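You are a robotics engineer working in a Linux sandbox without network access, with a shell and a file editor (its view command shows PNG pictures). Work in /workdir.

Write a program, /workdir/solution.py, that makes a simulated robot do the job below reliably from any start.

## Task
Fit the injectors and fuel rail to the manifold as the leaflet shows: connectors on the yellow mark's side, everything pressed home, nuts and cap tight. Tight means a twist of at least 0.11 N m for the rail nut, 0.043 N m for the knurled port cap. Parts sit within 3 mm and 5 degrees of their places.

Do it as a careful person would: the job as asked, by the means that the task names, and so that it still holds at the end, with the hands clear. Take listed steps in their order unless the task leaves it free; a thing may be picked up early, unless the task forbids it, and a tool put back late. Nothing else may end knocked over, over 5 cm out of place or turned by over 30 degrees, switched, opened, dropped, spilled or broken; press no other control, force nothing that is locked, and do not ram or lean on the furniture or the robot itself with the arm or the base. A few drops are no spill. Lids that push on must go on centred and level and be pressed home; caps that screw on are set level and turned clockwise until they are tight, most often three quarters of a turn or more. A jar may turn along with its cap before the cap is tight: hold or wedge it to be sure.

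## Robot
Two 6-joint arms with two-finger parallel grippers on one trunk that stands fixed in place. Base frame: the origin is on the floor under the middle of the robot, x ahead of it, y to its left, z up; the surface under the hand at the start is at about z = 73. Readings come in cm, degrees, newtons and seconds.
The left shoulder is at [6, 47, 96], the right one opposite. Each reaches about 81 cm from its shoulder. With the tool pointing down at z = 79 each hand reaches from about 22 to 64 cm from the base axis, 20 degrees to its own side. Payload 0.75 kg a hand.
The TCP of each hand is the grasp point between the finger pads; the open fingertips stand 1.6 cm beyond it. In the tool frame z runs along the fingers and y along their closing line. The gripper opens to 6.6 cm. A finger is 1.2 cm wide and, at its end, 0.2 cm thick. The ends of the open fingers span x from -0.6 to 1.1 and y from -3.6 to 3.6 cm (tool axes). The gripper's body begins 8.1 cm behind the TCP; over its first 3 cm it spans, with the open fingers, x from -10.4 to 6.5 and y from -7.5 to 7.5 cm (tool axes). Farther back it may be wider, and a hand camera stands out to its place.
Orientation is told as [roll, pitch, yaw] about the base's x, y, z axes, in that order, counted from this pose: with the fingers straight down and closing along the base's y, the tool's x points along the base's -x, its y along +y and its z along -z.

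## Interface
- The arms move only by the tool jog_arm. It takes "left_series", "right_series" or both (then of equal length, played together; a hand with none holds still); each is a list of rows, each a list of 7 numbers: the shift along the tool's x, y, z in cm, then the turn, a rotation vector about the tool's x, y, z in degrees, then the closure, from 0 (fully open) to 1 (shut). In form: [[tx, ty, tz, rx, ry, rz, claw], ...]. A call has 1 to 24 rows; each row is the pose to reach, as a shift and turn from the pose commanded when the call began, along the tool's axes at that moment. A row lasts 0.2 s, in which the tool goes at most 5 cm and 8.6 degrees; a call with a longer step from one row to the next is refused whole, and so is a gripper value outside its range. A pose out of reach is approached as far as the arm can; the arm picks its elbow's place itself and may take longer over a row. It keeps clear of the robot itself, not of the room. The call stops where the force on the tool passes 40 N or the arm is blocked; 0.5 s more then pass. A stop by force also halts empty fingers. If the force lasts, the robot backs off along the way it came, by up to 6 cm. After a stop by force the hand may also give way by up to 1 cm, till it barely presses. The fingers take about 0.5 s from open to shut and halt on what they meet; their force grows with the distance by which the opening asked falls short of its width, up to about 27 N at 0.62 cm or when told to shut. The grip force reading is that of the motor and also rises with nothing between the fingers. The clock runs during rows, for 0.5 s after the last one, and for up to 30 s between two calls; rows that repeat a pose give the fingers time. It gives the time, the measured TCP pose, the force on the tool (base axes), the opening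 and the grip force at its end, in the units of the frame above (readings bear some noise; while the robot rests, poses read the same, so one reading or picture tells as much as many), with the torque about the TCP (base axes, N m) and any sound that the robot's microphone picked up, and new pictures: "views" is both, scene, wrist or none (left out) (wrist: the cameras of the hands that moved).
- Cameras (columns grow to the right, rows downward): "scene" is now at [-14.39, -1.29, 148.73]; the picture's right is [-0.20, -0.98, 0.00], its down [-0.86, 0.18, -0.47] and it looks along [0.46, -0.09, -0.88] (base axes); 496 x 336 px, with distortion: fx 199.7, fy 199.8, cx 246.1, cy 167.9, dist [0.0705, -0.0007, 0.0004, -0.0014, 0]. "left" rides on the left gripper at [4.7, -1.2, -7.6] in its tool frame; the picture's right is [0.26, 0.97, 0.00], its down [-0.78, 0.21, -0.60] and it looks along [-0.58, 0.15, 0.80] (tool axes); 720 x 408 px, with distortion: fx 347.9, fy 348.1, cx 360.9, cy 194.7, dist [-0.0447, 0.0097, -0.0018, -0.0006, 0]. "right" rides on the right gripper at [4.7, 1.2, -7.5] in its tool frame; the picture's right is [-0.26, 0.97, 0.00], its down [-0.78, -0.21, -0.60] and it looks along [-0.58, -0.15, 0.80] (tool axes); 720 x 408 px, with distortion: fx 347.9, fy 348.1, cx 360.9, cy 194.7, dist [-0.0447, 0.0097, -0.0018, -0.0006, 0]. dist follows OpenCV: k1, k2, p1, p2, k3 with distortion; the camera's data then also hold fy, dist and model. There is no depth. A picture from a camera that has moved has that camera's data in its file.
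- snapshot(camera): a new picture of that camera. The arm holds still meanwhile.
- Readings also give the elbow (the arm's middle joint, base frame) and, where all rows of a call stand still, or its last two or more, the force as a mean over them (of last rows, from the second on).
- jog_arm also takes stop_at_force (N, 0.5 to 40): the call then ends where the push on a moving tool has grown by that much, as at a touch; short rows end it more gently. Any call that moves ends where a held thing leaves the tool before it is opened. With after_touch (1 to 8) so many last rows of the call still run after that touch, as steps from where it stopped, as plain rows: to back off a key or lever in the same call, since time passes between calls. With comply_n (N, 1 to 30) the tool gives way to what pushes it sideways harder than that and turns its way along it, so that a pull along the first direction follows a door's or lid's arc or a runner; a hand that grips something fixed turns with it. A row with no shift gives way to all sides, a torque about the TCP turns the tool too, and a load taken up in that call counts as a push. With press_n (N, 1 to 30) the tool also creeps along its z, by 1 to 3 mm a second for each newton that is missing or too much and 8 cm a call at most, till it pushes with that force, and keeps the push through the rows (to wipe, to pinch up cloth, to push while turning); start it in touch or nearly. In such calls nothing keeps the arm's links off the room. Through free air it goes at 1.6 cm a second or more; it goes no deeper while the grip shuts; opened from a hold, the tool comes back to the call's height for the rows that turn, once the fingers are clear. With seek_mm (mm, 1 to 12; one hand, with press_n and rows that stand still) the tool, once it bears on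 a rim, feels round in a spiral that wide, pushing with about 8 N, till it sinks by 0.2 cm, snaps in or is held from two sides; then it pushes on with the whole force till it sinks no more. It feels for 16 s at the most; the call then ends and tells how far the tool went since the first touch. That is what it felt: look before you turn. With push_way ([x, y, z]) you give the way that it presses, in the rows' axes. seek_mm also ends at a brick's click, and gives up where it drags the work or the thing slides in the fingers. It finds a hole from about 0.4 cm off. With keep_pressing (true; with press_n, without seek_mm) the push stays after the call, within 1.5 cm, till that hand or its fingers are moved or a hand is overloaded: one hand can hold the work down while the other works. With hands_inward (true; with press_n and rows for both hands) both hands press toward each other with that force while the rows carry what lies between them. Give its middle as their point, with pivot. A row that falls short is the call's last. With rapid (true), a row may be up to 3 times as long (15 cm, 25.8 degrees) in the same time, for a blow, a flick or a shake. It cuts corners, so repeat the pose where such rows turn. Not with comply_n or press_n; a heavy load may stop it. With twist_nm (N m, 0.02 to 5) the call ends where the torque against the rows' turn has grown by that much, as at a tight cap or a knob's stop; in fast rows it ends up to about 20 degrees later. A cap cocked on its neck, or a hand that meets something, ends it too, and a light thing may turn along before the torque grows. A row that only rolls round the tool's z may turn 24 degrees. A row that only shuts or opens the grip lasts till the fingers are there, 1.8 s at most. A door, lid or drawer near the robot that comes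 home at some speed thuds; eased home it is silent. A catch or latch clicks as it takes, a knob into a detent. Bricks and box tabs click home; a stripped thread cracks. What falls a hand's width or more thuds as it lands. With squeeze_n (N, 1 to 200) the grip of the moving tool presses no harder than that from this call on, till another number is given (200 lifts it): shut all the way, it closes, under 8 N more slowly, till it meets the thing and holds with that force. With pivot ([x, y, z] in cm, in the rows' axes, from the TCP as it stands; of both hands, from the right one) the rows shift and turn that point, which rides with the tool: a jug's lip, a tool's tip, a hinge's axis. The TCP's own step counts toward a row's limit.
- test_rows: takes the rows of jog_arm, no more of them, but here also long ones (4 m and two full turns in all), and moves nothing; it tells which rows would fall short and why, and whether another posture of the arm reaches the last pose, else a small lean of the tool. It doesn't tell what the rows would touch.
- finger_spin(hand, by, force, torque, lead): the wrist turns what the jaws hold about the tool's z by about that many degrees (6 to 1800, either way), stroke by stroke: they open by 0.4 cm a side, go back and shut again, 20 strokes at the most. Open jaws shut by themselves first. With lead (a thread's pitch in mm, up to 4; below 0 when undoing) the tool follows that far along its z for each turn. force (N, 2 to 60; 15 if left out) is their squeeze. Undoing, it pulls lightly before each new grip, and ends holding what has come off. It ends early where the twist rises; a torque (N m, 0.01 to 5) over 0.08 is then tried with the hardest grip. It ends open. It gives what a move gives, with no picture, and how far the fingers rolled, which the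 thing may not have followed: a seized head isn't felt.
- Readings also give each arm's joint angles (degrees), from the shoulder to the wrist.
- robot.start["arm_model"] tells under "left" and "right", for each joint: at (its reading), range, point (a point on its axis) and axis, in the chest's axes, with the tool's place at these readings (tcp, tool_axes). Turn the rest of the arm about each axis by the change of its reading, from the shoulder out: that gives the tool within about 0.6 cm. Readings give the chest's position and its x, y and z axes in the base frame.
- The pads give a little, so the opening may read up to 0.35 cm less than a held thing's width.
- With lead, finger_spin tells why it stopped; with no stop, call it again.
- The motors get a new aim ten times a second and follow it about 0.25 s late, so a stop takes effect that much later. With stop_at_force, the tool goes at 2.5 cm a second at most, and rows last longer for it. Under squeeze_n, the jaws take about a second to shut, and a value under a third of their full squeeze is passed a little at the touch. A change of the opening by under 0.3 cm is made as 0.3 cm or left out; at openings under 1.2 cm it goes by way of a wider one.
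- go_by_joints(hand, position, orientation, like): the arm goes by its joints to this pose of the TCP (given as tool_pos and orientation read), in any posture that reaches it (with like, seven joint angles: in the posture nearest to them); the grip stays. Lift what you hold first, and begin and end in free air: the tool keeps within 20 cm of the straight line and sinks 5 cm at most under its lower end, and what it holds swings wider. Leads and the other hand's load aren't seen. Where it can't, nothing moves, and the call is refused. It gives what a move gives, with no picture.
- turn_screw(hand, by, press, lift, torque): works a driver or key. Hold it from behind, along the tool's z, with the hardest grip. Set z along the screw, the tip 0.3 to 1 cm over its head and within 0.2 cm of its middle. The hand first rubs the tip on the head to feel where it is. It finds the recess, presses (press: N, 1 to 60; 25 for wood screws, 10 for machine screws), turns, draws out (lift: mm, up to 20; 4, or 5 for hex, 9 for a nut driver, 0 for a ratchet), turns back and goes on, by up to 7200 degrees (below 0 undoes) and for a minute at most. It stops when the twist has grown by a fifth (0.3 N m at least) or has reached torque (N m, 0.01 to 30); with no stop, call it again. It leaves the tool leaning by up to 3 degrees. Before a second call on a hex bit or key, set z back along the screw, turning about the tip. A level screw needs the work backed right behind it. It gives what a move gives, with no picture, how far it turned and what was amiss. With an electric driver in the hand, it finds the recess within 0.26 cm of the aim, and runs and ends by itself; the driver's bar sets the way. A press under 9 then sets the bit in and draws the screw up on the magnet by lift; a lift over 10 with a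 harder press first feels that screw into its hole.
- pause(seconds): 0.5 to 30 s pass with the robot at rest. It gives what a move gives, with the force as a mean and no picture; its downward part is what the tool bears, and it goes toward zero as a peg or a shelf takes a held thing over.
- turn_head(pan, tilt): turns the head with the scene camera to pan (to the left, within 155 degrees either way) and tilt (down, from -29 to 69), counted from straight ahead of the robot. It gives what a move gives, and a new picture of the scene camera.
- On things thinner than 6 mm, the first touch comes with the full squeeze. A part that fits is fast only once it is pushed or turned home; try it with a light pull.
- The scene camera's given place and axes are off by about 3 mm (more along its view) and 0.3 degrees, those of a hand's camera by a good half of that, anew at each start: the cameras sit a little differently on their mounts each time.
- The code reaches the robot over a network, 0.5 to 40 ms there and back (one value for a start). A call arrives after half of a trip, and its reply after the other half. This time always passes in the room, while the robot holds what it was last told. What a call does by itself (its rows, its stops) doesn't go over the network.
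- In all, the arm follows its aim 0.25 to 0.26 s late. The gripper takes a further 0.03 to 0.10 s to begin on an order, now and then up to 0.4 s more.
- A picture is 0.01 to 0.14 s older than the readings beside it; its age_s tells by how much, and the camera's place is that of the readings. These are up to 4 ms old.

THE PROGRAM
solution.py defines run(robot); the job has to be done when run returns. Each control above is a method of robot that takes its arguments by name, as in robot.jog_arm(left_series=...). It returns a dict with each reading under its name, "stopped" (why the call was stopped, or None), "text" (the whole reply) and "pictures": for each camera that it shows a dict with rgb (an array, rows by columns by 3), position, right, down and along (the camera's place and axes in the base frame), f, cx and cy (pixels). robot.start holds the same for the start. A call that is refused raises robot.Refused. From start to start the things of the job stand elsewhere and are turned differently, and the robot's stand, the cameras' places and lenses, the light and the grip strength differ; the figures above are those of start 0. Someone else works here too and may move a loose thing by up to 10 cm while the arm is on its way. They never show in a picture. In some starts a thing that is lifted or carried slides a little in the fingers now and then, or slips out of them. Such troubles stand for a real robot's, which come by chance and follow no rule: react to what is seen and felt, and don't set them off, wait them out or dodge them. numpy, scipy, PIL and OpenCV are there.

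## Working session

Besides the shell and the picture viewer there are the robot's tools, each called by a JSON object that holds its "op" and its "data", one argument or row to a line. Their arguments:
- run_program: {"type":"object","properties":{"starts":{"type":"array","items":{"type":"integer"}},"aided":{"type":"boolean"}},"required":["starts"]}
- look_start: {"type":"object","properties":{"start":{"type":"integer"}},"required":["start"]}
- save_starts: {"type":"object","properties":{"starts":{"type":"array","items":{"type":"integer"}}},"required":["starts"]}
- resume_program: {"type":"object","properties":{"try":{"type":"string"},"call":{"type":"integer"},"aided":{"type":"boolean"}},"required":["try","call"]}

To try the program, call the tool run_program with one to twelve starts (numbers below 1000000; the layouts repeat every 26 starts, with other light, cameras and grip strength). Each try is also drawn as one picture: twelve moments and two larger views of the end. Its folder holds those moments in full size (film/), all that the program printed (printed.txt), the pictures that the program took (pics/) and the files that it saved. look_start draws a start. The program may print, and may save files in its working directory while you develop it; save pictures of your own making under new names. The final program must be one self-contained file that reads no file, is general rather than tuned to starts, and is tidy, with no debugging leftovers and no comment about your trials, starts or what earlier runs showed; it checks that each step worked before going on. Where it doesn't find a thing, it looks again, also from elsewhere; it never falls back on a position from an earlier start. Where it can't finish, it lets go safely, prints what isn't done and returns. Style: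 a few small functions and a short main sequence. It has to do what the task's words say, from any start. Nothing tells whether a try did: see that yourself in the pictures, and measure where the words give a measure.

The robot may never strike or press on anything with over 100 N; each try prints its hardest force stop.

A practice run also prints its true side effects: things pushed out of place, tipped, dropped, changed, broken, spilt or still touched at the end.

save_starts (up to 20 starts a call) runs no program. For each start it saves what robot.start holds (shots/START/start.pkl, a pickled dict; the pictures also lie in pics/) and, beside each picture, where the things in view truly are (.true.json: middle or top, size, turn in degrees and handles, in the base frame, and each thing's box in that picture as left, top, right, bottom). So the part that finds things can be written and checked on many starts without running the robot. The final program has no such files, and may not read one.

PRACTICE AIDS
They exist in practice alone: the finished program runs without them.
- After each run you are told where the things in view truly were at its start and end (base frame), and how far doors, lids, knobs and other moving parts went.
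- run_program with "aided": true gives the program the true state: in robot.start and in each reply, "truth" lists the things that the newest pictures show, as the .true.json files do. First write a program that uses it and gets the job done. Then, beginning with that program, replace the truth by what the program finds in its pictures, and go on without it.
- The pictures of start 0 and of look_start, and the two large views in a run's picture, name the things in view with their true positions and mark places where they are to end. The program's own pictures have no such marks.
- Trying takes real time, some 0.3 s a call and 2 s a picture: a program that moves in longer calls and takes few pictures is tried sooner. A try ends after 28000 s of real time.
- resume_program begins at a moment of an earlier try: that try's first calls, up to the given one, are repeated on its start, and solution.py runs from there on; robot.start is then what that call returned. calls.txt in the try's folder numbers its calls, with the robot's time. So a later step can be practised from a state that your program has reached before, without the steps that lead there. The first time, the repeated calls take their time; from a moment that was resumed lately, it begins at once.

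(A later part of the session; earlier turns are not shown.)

```bash
cd /workdir && ls && wc -l src/*.py dev/devtail.py && cat src/a_geometry.py src/e_arm.py
```

```text
__pycache__
dev
pics
runs
shots
solution.py
src
start0
v
   95 src/a_geometry.py
  218 src/b_shapes.py
  202 src/c_vision.py
  197 src/d_kinds.py
  270 src/e_arm.py
  126 src/f_bench.py
   65 src/g_plan.py
  121 src/h_handle.py
   31 src/i_steps.py
   96 dev/devtail.py
 1421 total
"""Fit seals, injectors, spacers, rail, nuts, regulator and cap to the manifold.

Lengths are in cm and angles in degrees. A pose is a 4 x 4 matrix, and most helpers take
whole stacks of them. Every part is found by fitting a model of it to the pictures.
"""
from dataclasses import dataclass
from functools import cached_property, lru_cache
from itertools import islice, product

import cv2
import numpy as np
from scipy.optimize import least_squares
from scipy.spatial.transform import Rotation

TABLE = 73.0
UP = np.array([0.0, 0.0, 1.0])
EYE = np.eye(4)
RANDOM = np.random.default_rng(0)


class Trouble(Exception):
    """A step did not work out."""


# ---------------------------------------------------------------- poses

def unit(v):
    return v / np.linalg.norm(v, axis=-1, keepdims=True)


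def at(*place):
    """A shift, given as x, y, z or as one array of points."""
    p = np.asarray(place[0], float) if len(place) == 1 else np.stack(np.broadcast_arrays(*place), -1)
    T = np.tile(EYE, p.shape[:-1] + (1, 1))
    T[..., :3, 3] = p
    return T


def turn(vector):
    """A turn, given as a rotation vector."""
    vector = np.asarray(vector, float)
    T = at(np.zeros(vector.shape))
    R = Rotation.from_rotvec(vector.reshape(-1, 3), degrees=True).as_matrix()
    T[..., :3, :3] = R.reshape(vector.shape + (3,))
    return T


def rx(angle):
    return turn(np.multiply.outer(angle, (1, 0, 0)))


def ry(angle):
    return turn(np.multiply.outer(angle, (0, 1, 0)))


def rz(angle):
    return turn(np.multiply.outer(angle, (0, 0, 1)))


def inv(T):
    return np.linalg.inv(T)


def carry(T, points):
    return np.asarray(points, float) @ np.swapaxes(T[..., :3, :3], -1, -2) + \
        (T[..., None, :3, 3] if np.ndim(points) > 1 else T[..., :3, 3])


def twist(x, pivot=(0, 0, 0)):
    """A turn by x[:3] about the pivot, then a shift by x[3:]."""
    return at(pivot + x[..., 3:]) @ turn(x[..., :3]) @ at(np.negative(pivot))


def rotation_of(T):
    return Rotation.from_matrix(T[..., :3, :3]).as_rotvec(degrees=True)


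def yaw_of(T):
    return np.degrees(np.arctan2(T[..., 1, 0], T[..., 0, 0]))


def tilt_of(T):
    return np.degrees(np.arccos(np.clip(T[..., 2, 2], -1, 1)))


def apart(a, b):
    return np.linalg.norm(np.subtract(a, b), axis=-1)


def grid(*axes):
    """All combinations of the given values, one column for each."""
    return np.array(list(product(*axes)), float).T


DOWN = ry(180)


# ---------------------------------------------------------------- an arm with its hand and camera

LIMITS = np.array([(-120, 120), (-95, 66), (24, 170), (-135, 135), (10, 122), (-172, 172)])
PLAY = np.array([0.12, 0.9, 0.35, 0.15, 0.2, 0.15])      # how far each joint trails its aim
STIFFNESS = np.array([1, 4, 3.3, 0.45, 1.2, 0.2])      # N m for each degree
UPPER_ARM, FOREARM, HAND = at(5.955, 0, 30), at(0, 0, 30), at(0, 0, 19.98)
WIDE = 6.6


def finger_hulls(opening):
    """Convex pieces of the two fingers, as the hand's camera sees them."""
    blade = [(0.87, 0.04, 1.78), (-0.12, 0, 1.66), (-2.54, 0.67, -5), (2.07, 2.95, -4.5), (-2.54, 3.5, -5),
             (2.4, 0.6, -4.5)]
    hump = [(x, y, z) for x, z in ((3.2, -4.9), (3.5, -5.7), (3, -6.7), (0, -7), (0, -5)) for y in (0.6, 3)]
    return [np.add(piece, (0, opening / 2, 0)) * (1, side, 1) for piece in (blade, hump) for side in (1, -1)]


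def finger_shape(opening):
    s = Shape(0.15)
    for a, b, c, d in (blade[:4] for blade in finger_hulls(opening)[:2]):
        for start, end in ((a, b), (b, b + 0.7 * (c - b)), (a, a + 0.6 * (d - a))):
            s.line(start, end)
    return s


@lru_cache
def hand_balls(opening):
    """Balls that fill the hand, with a margin that grows away from the fingertips: their middles and radii."""
    balls = []
    for back in (0.1, 0.4, 0.7, 1.1, 1.6, 2.2, 3, 4, 5.2, 6.6, 8):
        r = min(0.08 + 0.18 * back, 1.5)
        low, high = -0.12 - 0.36 * back + 0.8 * r, 0.87 + 0.24 * back + (back > 6) * 0.8 - 0.8 * r
        for x, side in product(np.linspace(low, high, 3), (1, -1)):
            balls.append((x, side * (opening / 2 + r + 0.08 * back), TIP_Z - back, r + 0.06 * back))
    balls += [(x, y, z, 2.8) for x, y, z in product(np.linspace(-8.7, 4.8, 5), np.linspace(-5.8, 5.8, 4), (-9.8, -13))]
    balls += [(0, 0, z, 5.5) for z in (-17, -22)]
    return np.array(balls)[:, :3], np.array(balls)[:, 3]


class Arm:
    def __init__(self, robot, side, things):
        self.robot, self.side, self.things = robot, side, things
        self.sign = 1 if side == "left" else -1
        self.shoulder = np.array([6, 47 * self.sign, 96.0])
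        self.errors = np.zeros(18)      # of the joints' zeros, the shoulder's place and the tool's
        self.sightings = []
        self.opening, self.held, self.grip = WIDE, None, EYE
        self.read(robot.start)
        self.aim = self.read_pose
        self.mount = inv(self.read_pose) @ View(robot.start["pictures"][side]).pose

    # ------------------------------------------------ kinematics

    def forward(self, q, errors=np.zeros(18)):
        a = np.moveaxis(q + errors[:6], -1, 0)
        return (at(self.shoulder) @ twist(errors[6:12]) @ rz(a[0]) @ ry(a[1]) @ UPPER_ARM @ ry(a[2]) @ FOREARM
                @ rz(a[3]) @ ry(a[4]) @ rz(a[5]) @ HAND @ twist(errors[12:]))

    def backward(self, T, errors=np.zeros(18)):
        """Joint angles for a pose; where it is out of reach, the elbow comes out straight."""
        T = inv(at(self.shoulder) @ twist(errors[6:12])) @ T @ inv(HAND @ twist(errors[12:]))
        x, y, z = np.moveaxis(T[..., :3, 3], -1, 0)
        upper, crook, fore = np.hypot(5.955, 30), np.arctan2(5.955, 30), FOREARM[2, 3]
        bend = np.arccos(np.clip((x * x + y * y + z * z - upper ** 2 - fore ** 2) / (2 * upper * fore), -1, 1))
        rise = np.arctan2(np.hypot(x, y), z) - np.arctan2(fore * np.sin(bend), upper + fore * np.cos(bend))
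        q = [np.degrees(a) for a in (np.arctan2(y, x), rise - crook, bend + crook)]
        M = ry(-q[1] - q[2]) @ rz(-q[0]) @ T
        q += [np.degrees(np.arctan2(M[..., 1, 2], M[..., 0, 2])), tilt_of(M),
              np.degrees(np.arctan2(M[..., 2, 1], -M[..., 2, 0]))]
        return np.stack(q, -1) - errors[:6]

    def joints(self, T):
        return self.backward(T, self.errors)

    def margin(self, T):
        """Degrees left to the nearest joint limit; negative if the pose cannot be taken."""
        q = self.joints(T)
        return np.minimum(q - LIMITS[:, 0], LIMITS[:, 1] - q).min(-1)

    @property
    def pose(self):
        return self.forward(self.q, self.errors)

    def room(self, poses, opening=None, skip=(), cap=3.0):
        """The gap that the hand, with what it holds, has at each pose."""
        points, radii = hand_balls(round(self.opening if opening is None else opening, 1))
        if self.held and self.held not in skip:
            load = carry(inv(self.grip), self.held.shape.skin[0][:80])
            points, radii = np.r_[points, load], np.r_[radii, np.zeros(len(load))]
        things = [t for t in self.things if t is not self.held and t not in skip]
        return clearance(things, carry(poses, points), radii, cap)

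    # ------------------------------------------------ moves

    def read(self, reply):
        self.reply = reply
        roll, pitch, yaw = reply[self.side + "_orientation"]
        self.read_pose = at(reply[self.side + "_tool_pos"]) @ rz(yaw) @ ry(pitch) @ rx(roll) @ DOWN
        self.q = self.backward(self.read_pose)
        self.width, self.force = reply[self.side + "_grip_width"], np.array(reply[self.side + "_contact_force"])

    def send(self, aims, claw=None, **options):
        """One call that takes the commanded pose through these aims."""
        claw = (1.0 if self.held else 1 - self.opening / WIDE) if claw is None else claw
        steps = inv(self.aim) @ aims
        rows = np.c_[steps[:, :3, 3], rotation_of(steps), np.full(len(aims), claw)]
        self.read(self.robot.jog_arm(**{self.side + "_series": rows.tolist()}, **options))
        note(None, self.side, aims[-1], self.q)
        self.aim = self.read_pose if self.reply["stopped"] or "press_n" in options else aims[-1]

    def nudge(self, *shifts, **options):
        """Shift the commanded pose, row by row, without turning it."""
        self.send(at(np.array(shifts)) @ self.aim, **options)

    def follow(self, path, pace=3.5, **options):
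        """Take the joints along a dense path, with each aim a little ahead to make up for friction."""
        aims, changes = [self.backward(self.aim)], np.diff(np.r_[[self.q], path], axis=0)
        lead = aims[0] - self.q
        for q, change in zip(path, changes):
            lead = np.clip(lead + 12 * PLAY * change, -PLAY, PLAY)
            aims.append(q + lead)
        poses = self.forward(np.array(aims))
        steps = inv(poses[:-1]) @ poses[1:]
        effort = np.cumsum(np.maximum(np.linalg.norm(steps[:, :3, 3], axis=1) / pace,
                                      np.linalg.norm(rotation_of(steps), axis=1) / min(7.5, 4 * pace)))
        marks = np.linspace(0, effort[-1], int(effort[-1]) + 2)[1:]
        aims = np.array([np.interp(marks, np.r_[0, effort], joint) for joint in np.transpose(aims)]).T
        for part in np.array_split(self.forward(aims), (len(aims) + 23) // 24):
            self.send(part, **options)
            if self.reply["stopped"]:
                return
        self.aim = self.forward(aims[-1] + 0.5 * (np.abs(lead) == PLAY) * (self.q - path[-1]))

    def slide(self, T, pace=1.5, **options):
        """Move the tool in a straight line."""
        start, share = self.pose, np.linspace(0, 1, 21)[1:, None]
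        way = np.r_[rotation_of(T @ inv(start)), T[:3, 3] - start[:3, 3]]
        path = twist(share * way, start[:3, 3]) @ start
        if self.margin(path).min() < min(self.margin(start), 0) - 6:
            raise Trouble(f"the {self.side} arm cannot reach that far")
        self.follow(self.joints(path), pace, **options)

    def settle(self, T, within=0.07):
        """Come down to the pose again and again, each joint from one side, till the readings agree with it."""
        if apart(self.pose[:3, 3], T[:3, 3]) > 0.5 or np.abs(self.joints(T) - self.q).max() > 2:
            self.slide(T)
        goal, trail = self.joints(T), []
        side = np.where(self.joints(at(-UP) @ T) > goal - 0.03, 1, -1)
        back = side * (2 * PLAY + (0.3, 0.7, 0.4, 0.3, 0.3, 0.2))
        approach = self.forward(goal + side * PLAY - np.outer((1, 1, 0.4, 0), back))
        for gain in (0.9, 0.5, 0.4, 0.3, 0.3):
            self.send(approach)
            miss = (self.pose - T)[:3, 3]
            self.aim = at(gain * miss) @ self.aim
            trail.append(np.linalg.norm(miss * (1, 1, 0.5)))
            if trail[-1] < within:
                break
        note("settle", np.array(trail))

    def push(self, point, force, give):
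        """Push straight down at a point of the hand or its load, which may sink by give; then let up."""
        start, aim, idle = self.pose, self.backward(self.aim), self.force[2]
        levers = np.degrees(carry(self.forward(self.q + 0.01 * np.eye(6), self.errors) @ inv(start), point) - point)
        wanted, trail = 0, []
        for _ in range(9):
            wanted += min(6, 1.2 * (force + idle - self.force[2]))
            sunk = np.clip(start[2, 3] - self.pose[2, 3] + 0.15, 0, give)
            level = aim + self.joints(at(0, 0, -sunk) @ start) - self.joints(start)
            self.send(self.forward(np.tile(level - wanted * levers[:, 2] / STIFFNESS, (3, 1))))
            trail.append((self.force[2] - idle, start[2, 3] - self.pose[2, 3]))
            if self.reply["stopped"] or self.force[2] - idle > force - 1 or np.linalg.norm(self.force) > 34:
                break
        note("push", idle, *np.array(trail).T, (self.pose - start)[:2, 3])
        if not self.reply["stopped"]:
            self.send(self.forward(level - np.outer((0.6, 0.2, 0), wanted * levers[:, 2] / STIFFNESS)))

    def travel(self, T, opening=None):
        """Go to a pose by the joints, lifting the arm over whatever is in the way."""
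        wider = max(self.opening, opening or 0)
        goal, lift = self.joints(T), np.array([0, -7, 0, 0, 0, 0])
        need = min(2.5, *self.room(np.array([self.pose, T]), wider)) - 0.2
        routes = []
        for up, down in sorted(product(range(6), repeat=2), key=sum):
            stops = [self.q, self.q + up * lift, goal + down * lift, goal]
            path = np.concatenate([np.linspace(a, b, int(np.abs(b - a).max() / 2) + 2)[1:]
                                   for a, b in zip(stops, stops[1:])])
            routes.append((self.room(self.forward(path, self.errors), wider).min(), path))
            if routes[-1][0] > need:
                break
        self.opening = opening or self.opening
        self.follow(max(routes, key=lambda route: route[0])[1], 2.5 if self.held else 3.5)
        if self.reply["stopped"]:
            raise Trouble(f"the {self.side} arm was stopped: {self.reply['stopped']}")

    def fingers(self, opening, squeeze=200):
        """Open to this width, or with 0 shut with this force."""
        self.opening = opening
        self.send(np.array([self.aim] * 4), 1 - opening / WIDE, squeeze_n=squeeze)
        self.opening = opening or self.width

    def effort(self, poses, opening, skip=()):
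        """How awkward it is to work at each tool pose; infinite if it cannot be done."""
        cost = np.full(poses.shape[:-2], np.inf)
        good = poses[..., 2, 2] < -0.5
        T = poses[good]
        margin = np.min([self.margin(T), self.margin(at(0, 0, 3) @ T), self.margin(T @ at(0, 0, -5))], 0)
        room = np.full(len(T), -1.0)
        if (margin > 0).any():
            room[margin > 0] = self.room(T[margin > 0], opening, skip, 0.4)
        cost[good] = np.where(room > -0.15, np.maximum(1 - margin / 20, 0) ** 2 + 8 * (0.4 - room) ** 2, np.inf)
        return cost

    def park(self):
        self.travel(at(27, 55 * self.sign, 103) @ DOWN, WIDE)

    # ------------------------------------------------ looking

    def snap(self):
        view = View(self.robot.snapshot(camera=self.side)["pictures"][self.side])
        view.pose = self.pose @ self.mount
        view.free = view.without(finger_hulls(self.width), self.pose)
        view.q = self.q
        return view

    def viewpoints(self, point, distance, least_room=2.5):
        """Tool poses from which the camera has the point in clear sight, just past the fingertips."""
        lean, aside, roll = grid((-20, 0, 18, 35, 50), (-20, 0, 20), range(-180, 180, 45))
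        toward = point - self.shoulder
        poses = rz(np.degrees(np.arctan2(toward[1], toward[0]))) @ ry(-lean) @ rx(aside) @ DOWN @ rz(roll)
        eye = self.mount[:3, 3]
        poses = at(point) @ poses @ at(-eye - distance * unit((PAD_X, 0, 3.0) - eye))
        eyes = carry(poses, eye)
        poses = poses[(self.margin(poses) > 3) & (unit(eyes - point)[:, 2] > 0.55)]
        if len(poses):
            poses = poses[self.room(poses, WIDE, cap=least_room + 1) > least_room]
        return poses

    def fit_mount(self, views):
        """Find how the camera truly sits on the hand, from where it shows the open fingers."""
        for view in views:
            view.pose, view.free = self.mount, np.ones_like(view.free)
        fingers, _ = fit_edges(views, finger_shape(WIDE), EYE, (0.17, 0.17), self.mount[:3, 3],
                               reaches=(24, 16, 10, 6, 4, 3))
        self.mount = inv(fingers) @ self.mount

    def sight(self, view, manifold):
        """Learn the arm's errors from where a picture shows the manifold."""
        T, tool, known = manifold.pose, self.forward(view.q, self.errors)[:3, 3], len(self.sightings)
        view.pose = self.forward(view.q, self.errors) @ self.mount
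        if known < 4:
            turns = np.r_[[(0, 0, 0)], grid(*[np.linspace(-8, 8, 21)] * 3).T] / (1 if known < 2 else 2)
            poses = at(tool) @ turn(turns) @ at(-tool) @ T
            T = poses[edge_scores(view, manifold.shape, poses).argmax()]
        T, match = fit_edges([view], manifold.shape, T, (2, 0.7), tool, reaches=(12, 8, 5, 3, 3))
        points = view.outline(manifold.shape, T)[0]
        if match < 0.5 or len(points) < 200:
            return match
        points = points[RANDOM.permutation(len(points))[:20]]
        self.sightings.append((view.q, carry(manifold.pose @ inv(T), points), unit(carry(inv(view.pose), points))))
        q, points, rays = map(np.array, zip(*self.sightings))
        doubt = np.repeat((1, 4, 0.5, 1.5, 0.1, 0.15), 3)

        def misfit(errors):
            seen = unit(carry(inv(self.forward(q, errors) @ self.mount), points))
            return np.r_[(seen - rays).ravel() / 0.005, errors / doubt]

        self.errors = least_squares(misfit, self.errors, loss="soft_l1").x
        return match
```

```bash
cd /workdir && cat src/f_bench.py src/g_plan.py
```

```text
# ---------------------------------------------------------------- getting to know the bench

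class Bench:
    """The robot, its arms and all that it knows to be on the table."""

    def __init__(self, robot):
        self.robot, self.things = robot, [base_plate()]
        self.arms = [Arm(robot, side, self.things) for side in ("left", "right")]
        self.busy = None

    def all(self, kind):
        return [thing for thing in self.things if thing.kind is kind]

    @property
    def manifold(self):
        return self.all(MANIFOLD)[0]

    def use(self, arm):
        """Only one arm is over the table at a time."""
        if self.busy not in (None, arm):
            self.busy.park()
        self.busy = arm
        return arm

    def overview(self):
        """Find the big things with the head's camera."""
        for arm in self.arms:
            arm.park()
        for pan, tilt in ((0, 50), (-12, 44), (12, 56)):
            views = [View(self.robot.turn_head(pan=pan, tilt=tilt)["pictures"]["scene"])]
            T, match = find_manifold(views)
            if match > 0.56:
                self.things.append(Thing(MANIFOLD, T, True))
                L, score = find_leaflet(views, self.manifold)
                note("overview", T[:3, 3], match, L[:3, 3], yaw_of(L), score)
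                self.things.append(Thing(LEAFLET, L, True))
                return views
        raise Trouble("the manifold was not found")

    def calibrate(self, arm):
        """Look at the manifold in many postures, to learn where the hand truly is."""
        self.use(arm)
        targets = carry(self.manifold.pose, grid((2,), (0, 6 * arm.sign), (4,)).T)
        poses = np.concatenate([arm.viewpoints(target, 30, 6) for target in targets])
        q = arm.joints(poses) * (1, 1, 1, 1.5, 1.5, 0.7)
        novelty, views = 1000 - apart(q, np.median(q, 0)), []
        while len(arm.sightings) < 9:
            if len(views) > 16:
                raise Trouble(f"the {arm.side} camera does not make out the manifold")
            k = novelty.argmax()
            novelty = np.minimum(novelty, apart(q, q[k]))
            arm.travel(poses[k], WIDE)
            views.append(arm.snap())
            if len(views) == 1:
                arm.fit_mount([arm.snap()])
            match = arm.sight(views[-1], self.manifold)
            LOGGED.append(round(float(match), 2))
        note(arm.side, LOGGED, arm.errors[:12]); LOGGED.clear()
        return views

    def scan(self, arm, views):
        """Add pictures until this arm's half of the table has been seen twice over."""
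        self.use(arm)
        cells = grid(np.arange(23, 78, 3), np.arange(0, 62, 3) * arm.sign, (TABLE + 1,)).T
        cells = cells[(apart(cells[:, :2], arm.shoulder[:2]) < 78) & (clearance(self.things, cells[:, None], np.zeros(1)) > 0.5)]
        poses = np.concatenate([arm.viewpoints(cell, 34) for cell in cells[::9]])
        probe = arm.snap()

        def shown(camera):
            probe.pose = camera
            seen = probe.sees(cells) & (apart(cells, probe.eye) < 50) & (unit(probe.eye - cells)[:, 2] > 0.5)
            return seen

        sights = np.array([shown(T @ arm.mount) for T in poses])
        counts = np.zeros(len(cells))
        for _ in range(12):
            gains = sights @ np.select([counts == 0, counts == 1], [1, 0.4])
            k = gains.argmax()
            if gains[k] < 8:
                break
            arm.travel(poses[k], WIDE)
            views.append(arm.snap())
            counts += shown(views[-1].pose) & ~hidden(cells, views[-1].eye, self.things)
            sights[apart(poses[:, :3, 3], poses[k, :3, 3]) < 6] = False

    def survey(self):
        self.overview()
        views = []
        for arm in self.arms:
            own = self.calibrate(arm)
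            for view in own:
                view.pose = arm.forward(view.q, arm.errors) @ arm.mount
            self.scan(arm, own)
            views += own
        for kind in LOOSE:
            found = find(kind, views, self.things)
            note("find", kind.name, len(self.all(kind)), np.sort([f[1] for f in found])[::-1][:6])

    def others(self, thing):
        return [other for other in self.things if other is not thing]

    def look(self, point, distance, skip=None, count=2):
        """Close pictures of a point from different sides, by the arm that is nearest to it."""
        for arm in sorted(self.arms, key=lambda a: apart(a.shoulder, point) - 12 * (a is self.busy)):
            poses = arm.viewpoints(point, distance)
            eyes = carry(poses, arm.mount[:3, 3])
            clear = np.array([not hidden(point[None], eye, self.others(skip), 0.4)[0] for eye in eyes], bool)
            if clear.sum() > 5:
                break
        self.use(arm)
        rays, views = unit(eyes - point), []
        cost = 100 * (1 - rays[:, 2]) + 200 * ~clear
        for _ in range(count):
            k = (cost + 0.3 * np.abs(arm.joints(poses) - arm.q).max(1)).argmin()
            arm.travel(poses[k], WIDE)
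            views.append(arm.snap())
            cost += 300 * np.maximum(0.6 - apart(rays, rays[k]), 0)
        return views

    def inspect(self, thing):
        kind = thing.kind
        views = self.look(thing.middle, 14 + 0.5 * kind.size, thing)
        thing.pose, score = locate(kind, views, carry(thing.pose, kind.patch[0]), self.others(thing))
        note("inspect", kind.name, score, thing.pose[:3, 3], tilt_of(thing.pose))


# ---------------------------------------------------------------- choosing arm and grip

SPINS = rz(np.arange(0, 360, 15))
SLACK = 1.0     # how much wider than a thing the fingers open


def stopovers(thing, things):
    """Free places where the thing could be put down on the table."""
    kind, n = thing.kind, 1500
    poses = at(RANDOM.uniform((25, -45, 0), (58, 45, 0), (n, 3)) * RANDOM.choice([(1, 1, 1), (1, 0.3, 1)], n)) \
        @ rz(RANDOM.uniform(0, 360, n)) @ kind.resting[RANDOM.integers(len(kind.rests), size=n)]
    if kind in (INJECTOR, REGULATOR):
        poses = poses[tilt_of(poses) > 45]
    points = carry(poses, kind.shape.skin[0][:60])
    others = [t for t in things if t is not thing]
    free = clearance(others, points * (1, 1, 0) + (TABLE + 1.5) * UP, np.zeros(60), floor=-99) > 2.4
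    return poses[free & (points[..., 0].min(1) > 24)][:60 if kind.is_round else 150]


@dataclass
class Move:
    arm: Arm
    opening: float
    source: np.ndarray      # the thing's pose now; a round thing may count as turned about its axis
    grip: np.ndarray
    target: np.ndarray
    is_last: bool


def plan(arms, thing, goals):
    """The next move that brings the thing to one of the goal poses, by way of the table if need be."""
    kind, holds = thing.kind, [*thing.kind.holds, *thing.kind.spare_holds]
    grips = np.concatenate([hold.grips for hold in holds])
    which = np.concatenate([[k] * len(hold.grips) for k, hold in enumerate(holds)])
    spins = SPINS if kind.is_round else EYE[None]

    def efforts(poses, skip=()):
        """For each row of poses, each arm and each grip: the least effort, and the pose that has it."""
        costs = np.stack([np.concatenate([arm.effort(poses[:, :, None] @ hold.grips, hold.width + SLACK, skip)
                                          for hold in holds], 2) for arm in arms], 2)
        return costs.min(1), costs.argmin(1)

    here, there = (thing.pose @ spins)[None], goals[None]
    (take, take_as), (put, put_as) = efforts(here), efforts(there, [thing])
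    pads = carry(grips, (PAD_X, 0, 1.2))
    fuss = 0.1 * pads[:, 1] ** 2 * (kind is RAIL)
    askew = 2.5 + grips[:, 2, 2] - 1.5 * unit(carry(grips, arms[0].mount[:3, 3]) - pads)[:, 2]
    put = np.where(which < len(kind.holds), put + fuss + askew, np.inf)
    if (take + put).min() > 3:
        stops = stopovers(thing, arms[0].things)[:, None] @ spins[::2]
        costs, costs_as = efforts(stops, [thing])
        costs, onward = costs + fuss, put[0]
        for _ in range(3):
            values = 3 + (costs + onward).min((1, 2))[:, None, None]
            onward = np.minimum(put[0], (costs + values).min(0))
        put, put_as, there = np.r_[put, costs + values], np.r_[put_as, costs_as], [*there, *stops]
    total = take + put
    k, a, g = np.unravel_index(total.argmin(), total.shape)
    if np.isinf(total.min()):
        raise Trouble(f"there is no way to get hold of the {kind.name}")
    note("plan", kind.name, arms[a].side, "direct" if k == 0 else "relay", "cost", take[0, a, g], put[k, a, g], "pitch", 180 - tilt_of(grips[g]), "top", bool(grips[g][2, 0] > 0), "hold", which[g])
    return Move(arms[a], holds[which[g]].width + SLACK, here[0, take_as[0, a, g]], grips[g],
                there[k][put_as[k, a, g]], k == 0)
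```

```bash
cd /workdir && cat src/h_handle.py src/i_steps.py dev/devtail.py dev/x2.py dev/go.sh
```

```text
# ---------------------------------------------------------------- taking, carrying and setting down

def lifted(height, T):
    return at(0, 0, height) @ T


def take(bench, thing, move):
    """Pick the thing up, aiming by close pictures."""
    arm, kind = bench.use(move.arm), thing.kind
    thing.pose = move.source
    arm.travel(thing.pose @ move.grip @ at(0, 0, -5), move.opening)
    views = []
    for near in (at(0, 0, -1.5), EYE):
        views.append(arm.snap())
        T, match = fit_edges(views, kind.shape, thing.pose, (1, 0.15), blockers=bench.others(thing))
        note("hover", match, T[:3, 3] - thing.pose[:3, 3], rotation_of(T @ inv(thing.pose)))
        thing.pose = T
        arm.slide(lifted(0.6, thing.pose @ move.grip @ near))
    arm.settle(lifted(0.6, thing.pose @ move.grip), 0.2)
    arm.settle(thing.pose @ move.grip, 0.1)
    arm.fingers(0, kind.squeeze)
    off = inv(move.grip) @ inv(thing.pose) @ arm.pose
    note("shut", arm.width, arm.reply[arm.side + "_grip_force"], off[:3, 3], rotation_of(off))
    arm.held, arm.grip = thing, move.grip @ at(off[:3, 3] * (1, 0, 1)) @ ry(rotation_of(off)[1])
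    arm.slide(lifted(3, arm.pose))


def sense_grip(arm, view):
    """Correct how the thing sits in the fingers."""
    thing = arm.held
    frame = at(carry(arm.grip, (PAD_X, 0, 1.3))) @ rz(yaw_of(arm.grip @ rz(90)) - 90)
    view.pose = inv(frame) @ arm.grip @ arm.mount
    T, match = fit_edges([view], thing.shape, inv(frame), (1, 3, 2, 0.12, 0.05, 0.12), np.zeros(3))
    note("in hand", match, (T @ frame)[:3, 3], rotation_of(T @ frame))
    arm.grip = inv(frame @ T) @ arm.grip
    thing.pose, view.pose = arm.pose @ inv(arm.grip), arm.pose @ arm.mount


def sense_shift(bench, view, place):
    """How far the manifold is seen from where the arm's readings put it, about this place."""
    manifold = bench.manifold
    M, match = fit_edges([view], manifold.shape, manifold.pose, (0.3, 0.15), place, bench.others(manifold))
    shift = M @ inv(manifold.pose)
    note("manifold", match, carry(shift, place) - place, rotation_of(shift))
    return shift


def let_go(arm, opening, rise=3):
    thing, arm.held = arm.held, None
    thing.pose = arm.pose @ inv(arm.grip)
    arm.fingers(opening)
    arm.slide(lifted(rise, arm.pose))


def lay(arm, move):
    """Put the held thing down on the table."""
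    arm.travel(lifted(3, move.target @ arm.grip))
    sense_grip(arm, arm.snap())
    arm.settle(lifted(0.6, move.target @ arm.grip), 0.2)
    arm.nudge(-0.4 * UP, -0.75 * UP)
    let_go(arm, move.opening)


def fetch(bench, kind, goals):
    """Get a loose thing of this kind into a hand that can bring it to one of the goal poses."""
    thing = min((t for t in bench.all(kind) if not t.fitted), key=lambda t: apart(t.middle, goals[0, :3, 3]))
    for _ in range(5):
        bench.inspect(thing)
        move = plan(bench.arms, thing, goals)
        take(bench, thing, move)
        if move.is_last:
            return move
        lay(move.arm, move)
    raise Trouble(f"the {kind.name} could not be got into a useful grip")


def lower(bench, move, entry, depth):
    """Lower the held thing onto its seat, which it meets at the height entry, down to the height depth."""
    arm, place = move.arm, move.target[:3, 3] + entry * UP
    arm.travel(lifted(entry + 3, move.target @ arm.grip))
    for attempt in range(5):
        for height, within in ((1.0, 0.2), (0.3, 0.07))[attempt > 0:]:
            view = arm.snap()
            sense_grip(arm, view)
            target = sense_shift(bench, view, place) @ move.target
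            tell(arm.held.kind.name, arm.held.middle, arm.held)
            arm.settle(lifted(entry + height, target @ arm.grip), within)
        way = entry + 0.3 - depth + 0.15
        arm.nudge(*np.outer(np.linspace(0, way, int(way / 0.2) + 2)[1:], -UP))
        left = (arm.pose @ inv(arm.grip) - target)[:3, 3]
        note("lowered", left, arm.force)
        if left[2] < (entry + depth) / 2:
            return target
        arm.slide(lifted(entry + 0.5, target @ arm.grip))
    raise Trouble(f"the {arm.held.kind.name} does not go onto its seat")


def press_top(bench, thing, point, opening, force):
    """Press on a point on top of the thing with the corners of the fingertips."""
    hold = Hold(at(point), opening, below=0, depth=0)
    poses = at(point) @ SPINS[:, None] @ PRESSING
    costs = np.array([arm.effort(poses, opening, [thing]) + 0.3 * (arm is not bench.busy)
                      + 0.003 * np.abs(arm.joints(poses) - arm.q).max(-1) for arm in bench.arms])
    a, k, g = np.unravel_index(costs.argmin(), costs.shape)
    arm, T = bench.use(bench.arms[a]), poses[k, g]
    arm.travel(lifted(2.5, T), opening + 2)
    T = sense_shift(bench, arm.snap(), point) @ T
    arm.fingers(opening)
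    arm.settle(lifted(0.8, T))
    arm.nudge(-0.2 * UP, -0.4 * UP)
    arm.push(carry(arm.pose @ inv(T), point), force, 0.5)
    height = (arm.pose - T)[2, 3]
    note("pressed", height, "tilt", 180 - tilt_of(T))
    arm.slide(lifted(2.5, T))
    return height


PRESSING = np.array([ry(-lean) @ DOWN @ rz(roll) @ at(-PAD_X - 0.45 * np.cos(np.radians(roll)), 0, -TIP_Z)
                     for lean in (8, 16, 24, 32, 40) for roll in (0, 180)])


# ---------------------------------------------------------------- the steps of the leaflet

SEAL_SEAT, INJECTOR_SEAT = 3.77, 3.1


def fit_seal(bench, port):
    seat = bench.manifold.pose @ port @ at(0, 0, SEAL_SEAT)
    move = fetch(bench, SEAL, seat @ SPINS)
    seal = move.arm.held
    lower(bench, move, PORT_TOP - SEAL_SEAT, 0.2)
    let_go(move.arm, move.opening)
    seal.pose, seal.fitted = seat, True
    press_top(bench, seal, carry(seat, (0, 0, 1.08)), 1.1, 25)
    bench.busy.fingers(4); bench.busy.snap(); tell("seal", seal.middle, seal)


def fit_injector(bench, port):
    seat = bench.manifold.pose @ port @ at(0, 0, INJECTOR_SEAT)
    move = fetch(bench, INJECTOR, seat @ SPINS)
    arm = move.arm
    injector = arm.held
    note("yaw", yaw_of(move.target))
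    target = lower(bench, move, 1.75, 1.0)
    arm.snap(); tell("injector", injector.middle, injector)
    arm.push(carry(arm.pose @ inv(arm.grip), (0, 0, 0)), 25, 1.2)
    note("left", (arm.pose @ inv(arm.grip) - target)[:3, 3])
    let_go(arm, move.opening)
    injector.fitted = True
    arm.snap(); tell("injector", injector.middle, injector)


import pickle, time, traceback, os, json
np.set_printoptions(precision=2, suppress=True, linewidth=200)
LOG, LOGGED, AIMS, CALLS, CROPS, KEEP = [], [], [], [0], [], []
def note(*a):
    if a[0] is None: return AIMS.append((CALLS[0],) + a[1:])
    a = [round(float(x), 2) if isinstance(x, (float, np.floating)) else x for x in a]
    NOTES.write(' '.join(map(str, [f"[{CALLS[0]}]", *a])) + '\n'); NOTES.flush()
NOTES = open('notes.txt', 'w')
class Spy:
    def __init__(s, robot): s._r = robot; s.start = robot.start; s.Refused = robot.Refused
    def __getattr__(s, name):
        f = getattr(s._r, name)
        def call(**kw):
            rep = f(**kw); CALLS[0] += 1
            extra = [l for l in rep['text'].split('\n') if not l.startswith(('left_', 'right_', 'chest', 'head', 'clock', 'truth', 'taken')) and 'joints allow' not in l]
            LOG.append((CALLS[0], name, kw, {k: v for k, v in rep.items() if k not in ('pictures', 'text')}, extra))
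            if extra or rep.get('stopped'): note('   !', name, rep.get('stopped'), ' | '.join(extra)[:400])
            if 'truth' in rep: TRUTH[:] = rep['truth']
            return rep
        return call
TRUTH = []
def tell(name, near=None, thing=None):
    for t in TRUTH:
        if name in t['name'] and (near is None or apart(t['centre'], near) < 3.5):
            c = carry(thing.pose, thing.shape.corners) if thing else np.zeros((1, 3))
            note('   truth', t['name'][-8:], t['centre'], t['foot_top_z'], 'tilt', t['tilt'], 'yaw', t['yaw'], *(('mine', (c.min(0) + c.max(0)) / 2, tilt_of(thing.pose), yaw_of(thing.pose)) if thing else ()))
def packviews(views):
    return [{k: v for k, v in w.__dict__.items() if k not in ('smooth', 'colours')} for w in views]
def crop(v, P, cm, items, label, size=200):
    u = v.project(np.array(P, float)[None])[0]; scale = size / 2 / (cm * v.focus[0] / apart(P, v.eye))
    M = np.array([[scale, 0, size / 2 - scale * u[0]], [0, scale, size / 2 - scale * u[1]]])
    im = cv2.warpAffine(v.rgb, M, (size, size), flags=cv2.INTER_CUBIC)
    for shape, T, blockers in items:
        for p in v.outline(shape, T, blockers)[1]:
            cv2.circle(im, tuple((16 * (M @ np.r_[p, 1])).astype(int)), 8, (255, 0, 255), -1, cv2.LINE_AA, 4)
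    cv2.putText(im, f'{CALLS[0]} {label}', (2, 11), 0, 0.4, (255, 255, 0), 1, cv2.LINE_AA)
    return im
_fit_edges, SHOW = fit_edges, [False]
def fit_edges(views, shape, T, doubt, pivot=None, blockers=(), **kw):
    T0 = T; T, m = _fit_edges(views, shape, T, doubt, pivot, blockers, **kw)
    if SHOW[0]:
        size = apart(*shape.bounds); big = size > 12
        P = pivot if big and pivot is not None else carry(T, shape.middle)
        CROPS.append(crop(views[-1], P, (6 if pivot is not None else 18) if big else 0.6 * size + 0.4, [(shape, T, blockers)], f'{m:.2f}'))
    return T, m
_snap = Arm.snap
def snap(self):
    v = _snap(self)
    if SHOW[0]:
        d = packviews([v])[0]; d.update(call=CALLS[0], tool=self.pose, mount=self.mount, width=self.width, side=self.side, grip=self.grip, held=self.held and self.held.kind.name,
                                        things=[(t.kind.name, t.pose, t.fitted) for t in self.things])
        d['rgb'] = cv2.imencode('.png', d['rgb'])[1]; d['free'] = cv2.imencode('.png', d['free'])[1]; KEEP.append(d)
    return v
Arm.snap = snap
KINDS = {k.name: k for k in LOOSE + (MANIFOLD, LEAFLET, base_plate().kind)}
def checkpoint(b, label, **extra):
    st = dict(call=CALLS[0], things=[dict(t.__dict__, kind=t.kind.name) for t in b.things], busy=b.busy and b.busy.side, extra=extra,
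              arms=[dict({k: v for k, v in a.__dict__.items() if k not in ('robot', 'things', 'held', 'reply')}, held=a.held and b.things.index(a.held)) for a in b.arms])
    pickle.dump(st, open(f'ck_{CALLS[0]}.pkl', 'wb')); note('CHECKPOINT', label)
def restore(robot):
    st = pickle.load(open(open('/workdir/dev/resume.txt').read().strip(), 'rb')); CALLS[0] = st['call']
    b = Bench.__new__(Bench); b.robot = robot; b.things = []
    for d in st['things']:
        t = Thing(KINDS[d['kind']], d['pose']); t.__dict__.update(d, kind=t.kind); b.things.append(t)
    b.arms = []
    for d in st['arms']:
        a = Arm.__new__(Arm); a.__dict__.update(d); a.robot, a.things = robot, b.things
        a.held = d['held'] and b.things[d['held']]; a.read(robot.start); b.arms.append(a)
        if a.aim.shape == (6,): a.aim = a.forward(a.aim)
    b.busy = next((a for a in b.arms if a.side == st['busy']), None)
    return b, st['extra']
def finish():
    for k in range(0, len(CROPS), 45):
        ims = CROPS[k:k + 45]; ims += [0 * ims[0]] * (-len(ims) % 9)
        cv2.imwrite(f'fits{k // 45}.jpg', np.vstack([np.hstack(ims[i:i + 9]) for i in range(0, len(ims), 9)])[..., ::-1], [1, 90])
    pickle.dump(dict(log=LOG, aims=AIMS, views=KEEP), open('out.pkl', 'wb'))
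    note('cpu', time.process_time())
def run(robot):
    robot = Spy(robot)
    try:
        if robot.start['clock'] > 0:
            b, extra = restore(robot)
        else:
            b, extra = Bench(robot), {}; b.survey(); checkpoint(b, 'surveyed')
        SHOW[0] = True
        trial(b, **extra)
    except Exception:
        note(traceback.format_exc()[-1500:])
    finish()


def state(arm, label, T=None):
    r = arm.reply
    note(label, 'at', (arm.pose - T)[:3, 3] if T is not None else arm.pose[:3, 3], 'F', np.array(r[arm.side + '_contact_force']), 'M', np.array(r[arm.side + '_wrist_torque']), 'w', arm.width)


def trial(b):
    for port in PORTS:
        fit_seal(b, port)
    checkpoint(b, 'seals')
    for port in PORTS:
        fit_injector(b, port)
        checkpoint(b, 'injector')
#!/bin/bash
# go.sh trialfile [run call]
cd /workdir; python3 dev/build.py dev/devtail.py dev/$1.py && python3 -m py_compile solution.py
if [ -n "$2" ]; then ls /workdir/runs/$2*/ck_$3.pkl | tee dev/resume.txt; fi
```

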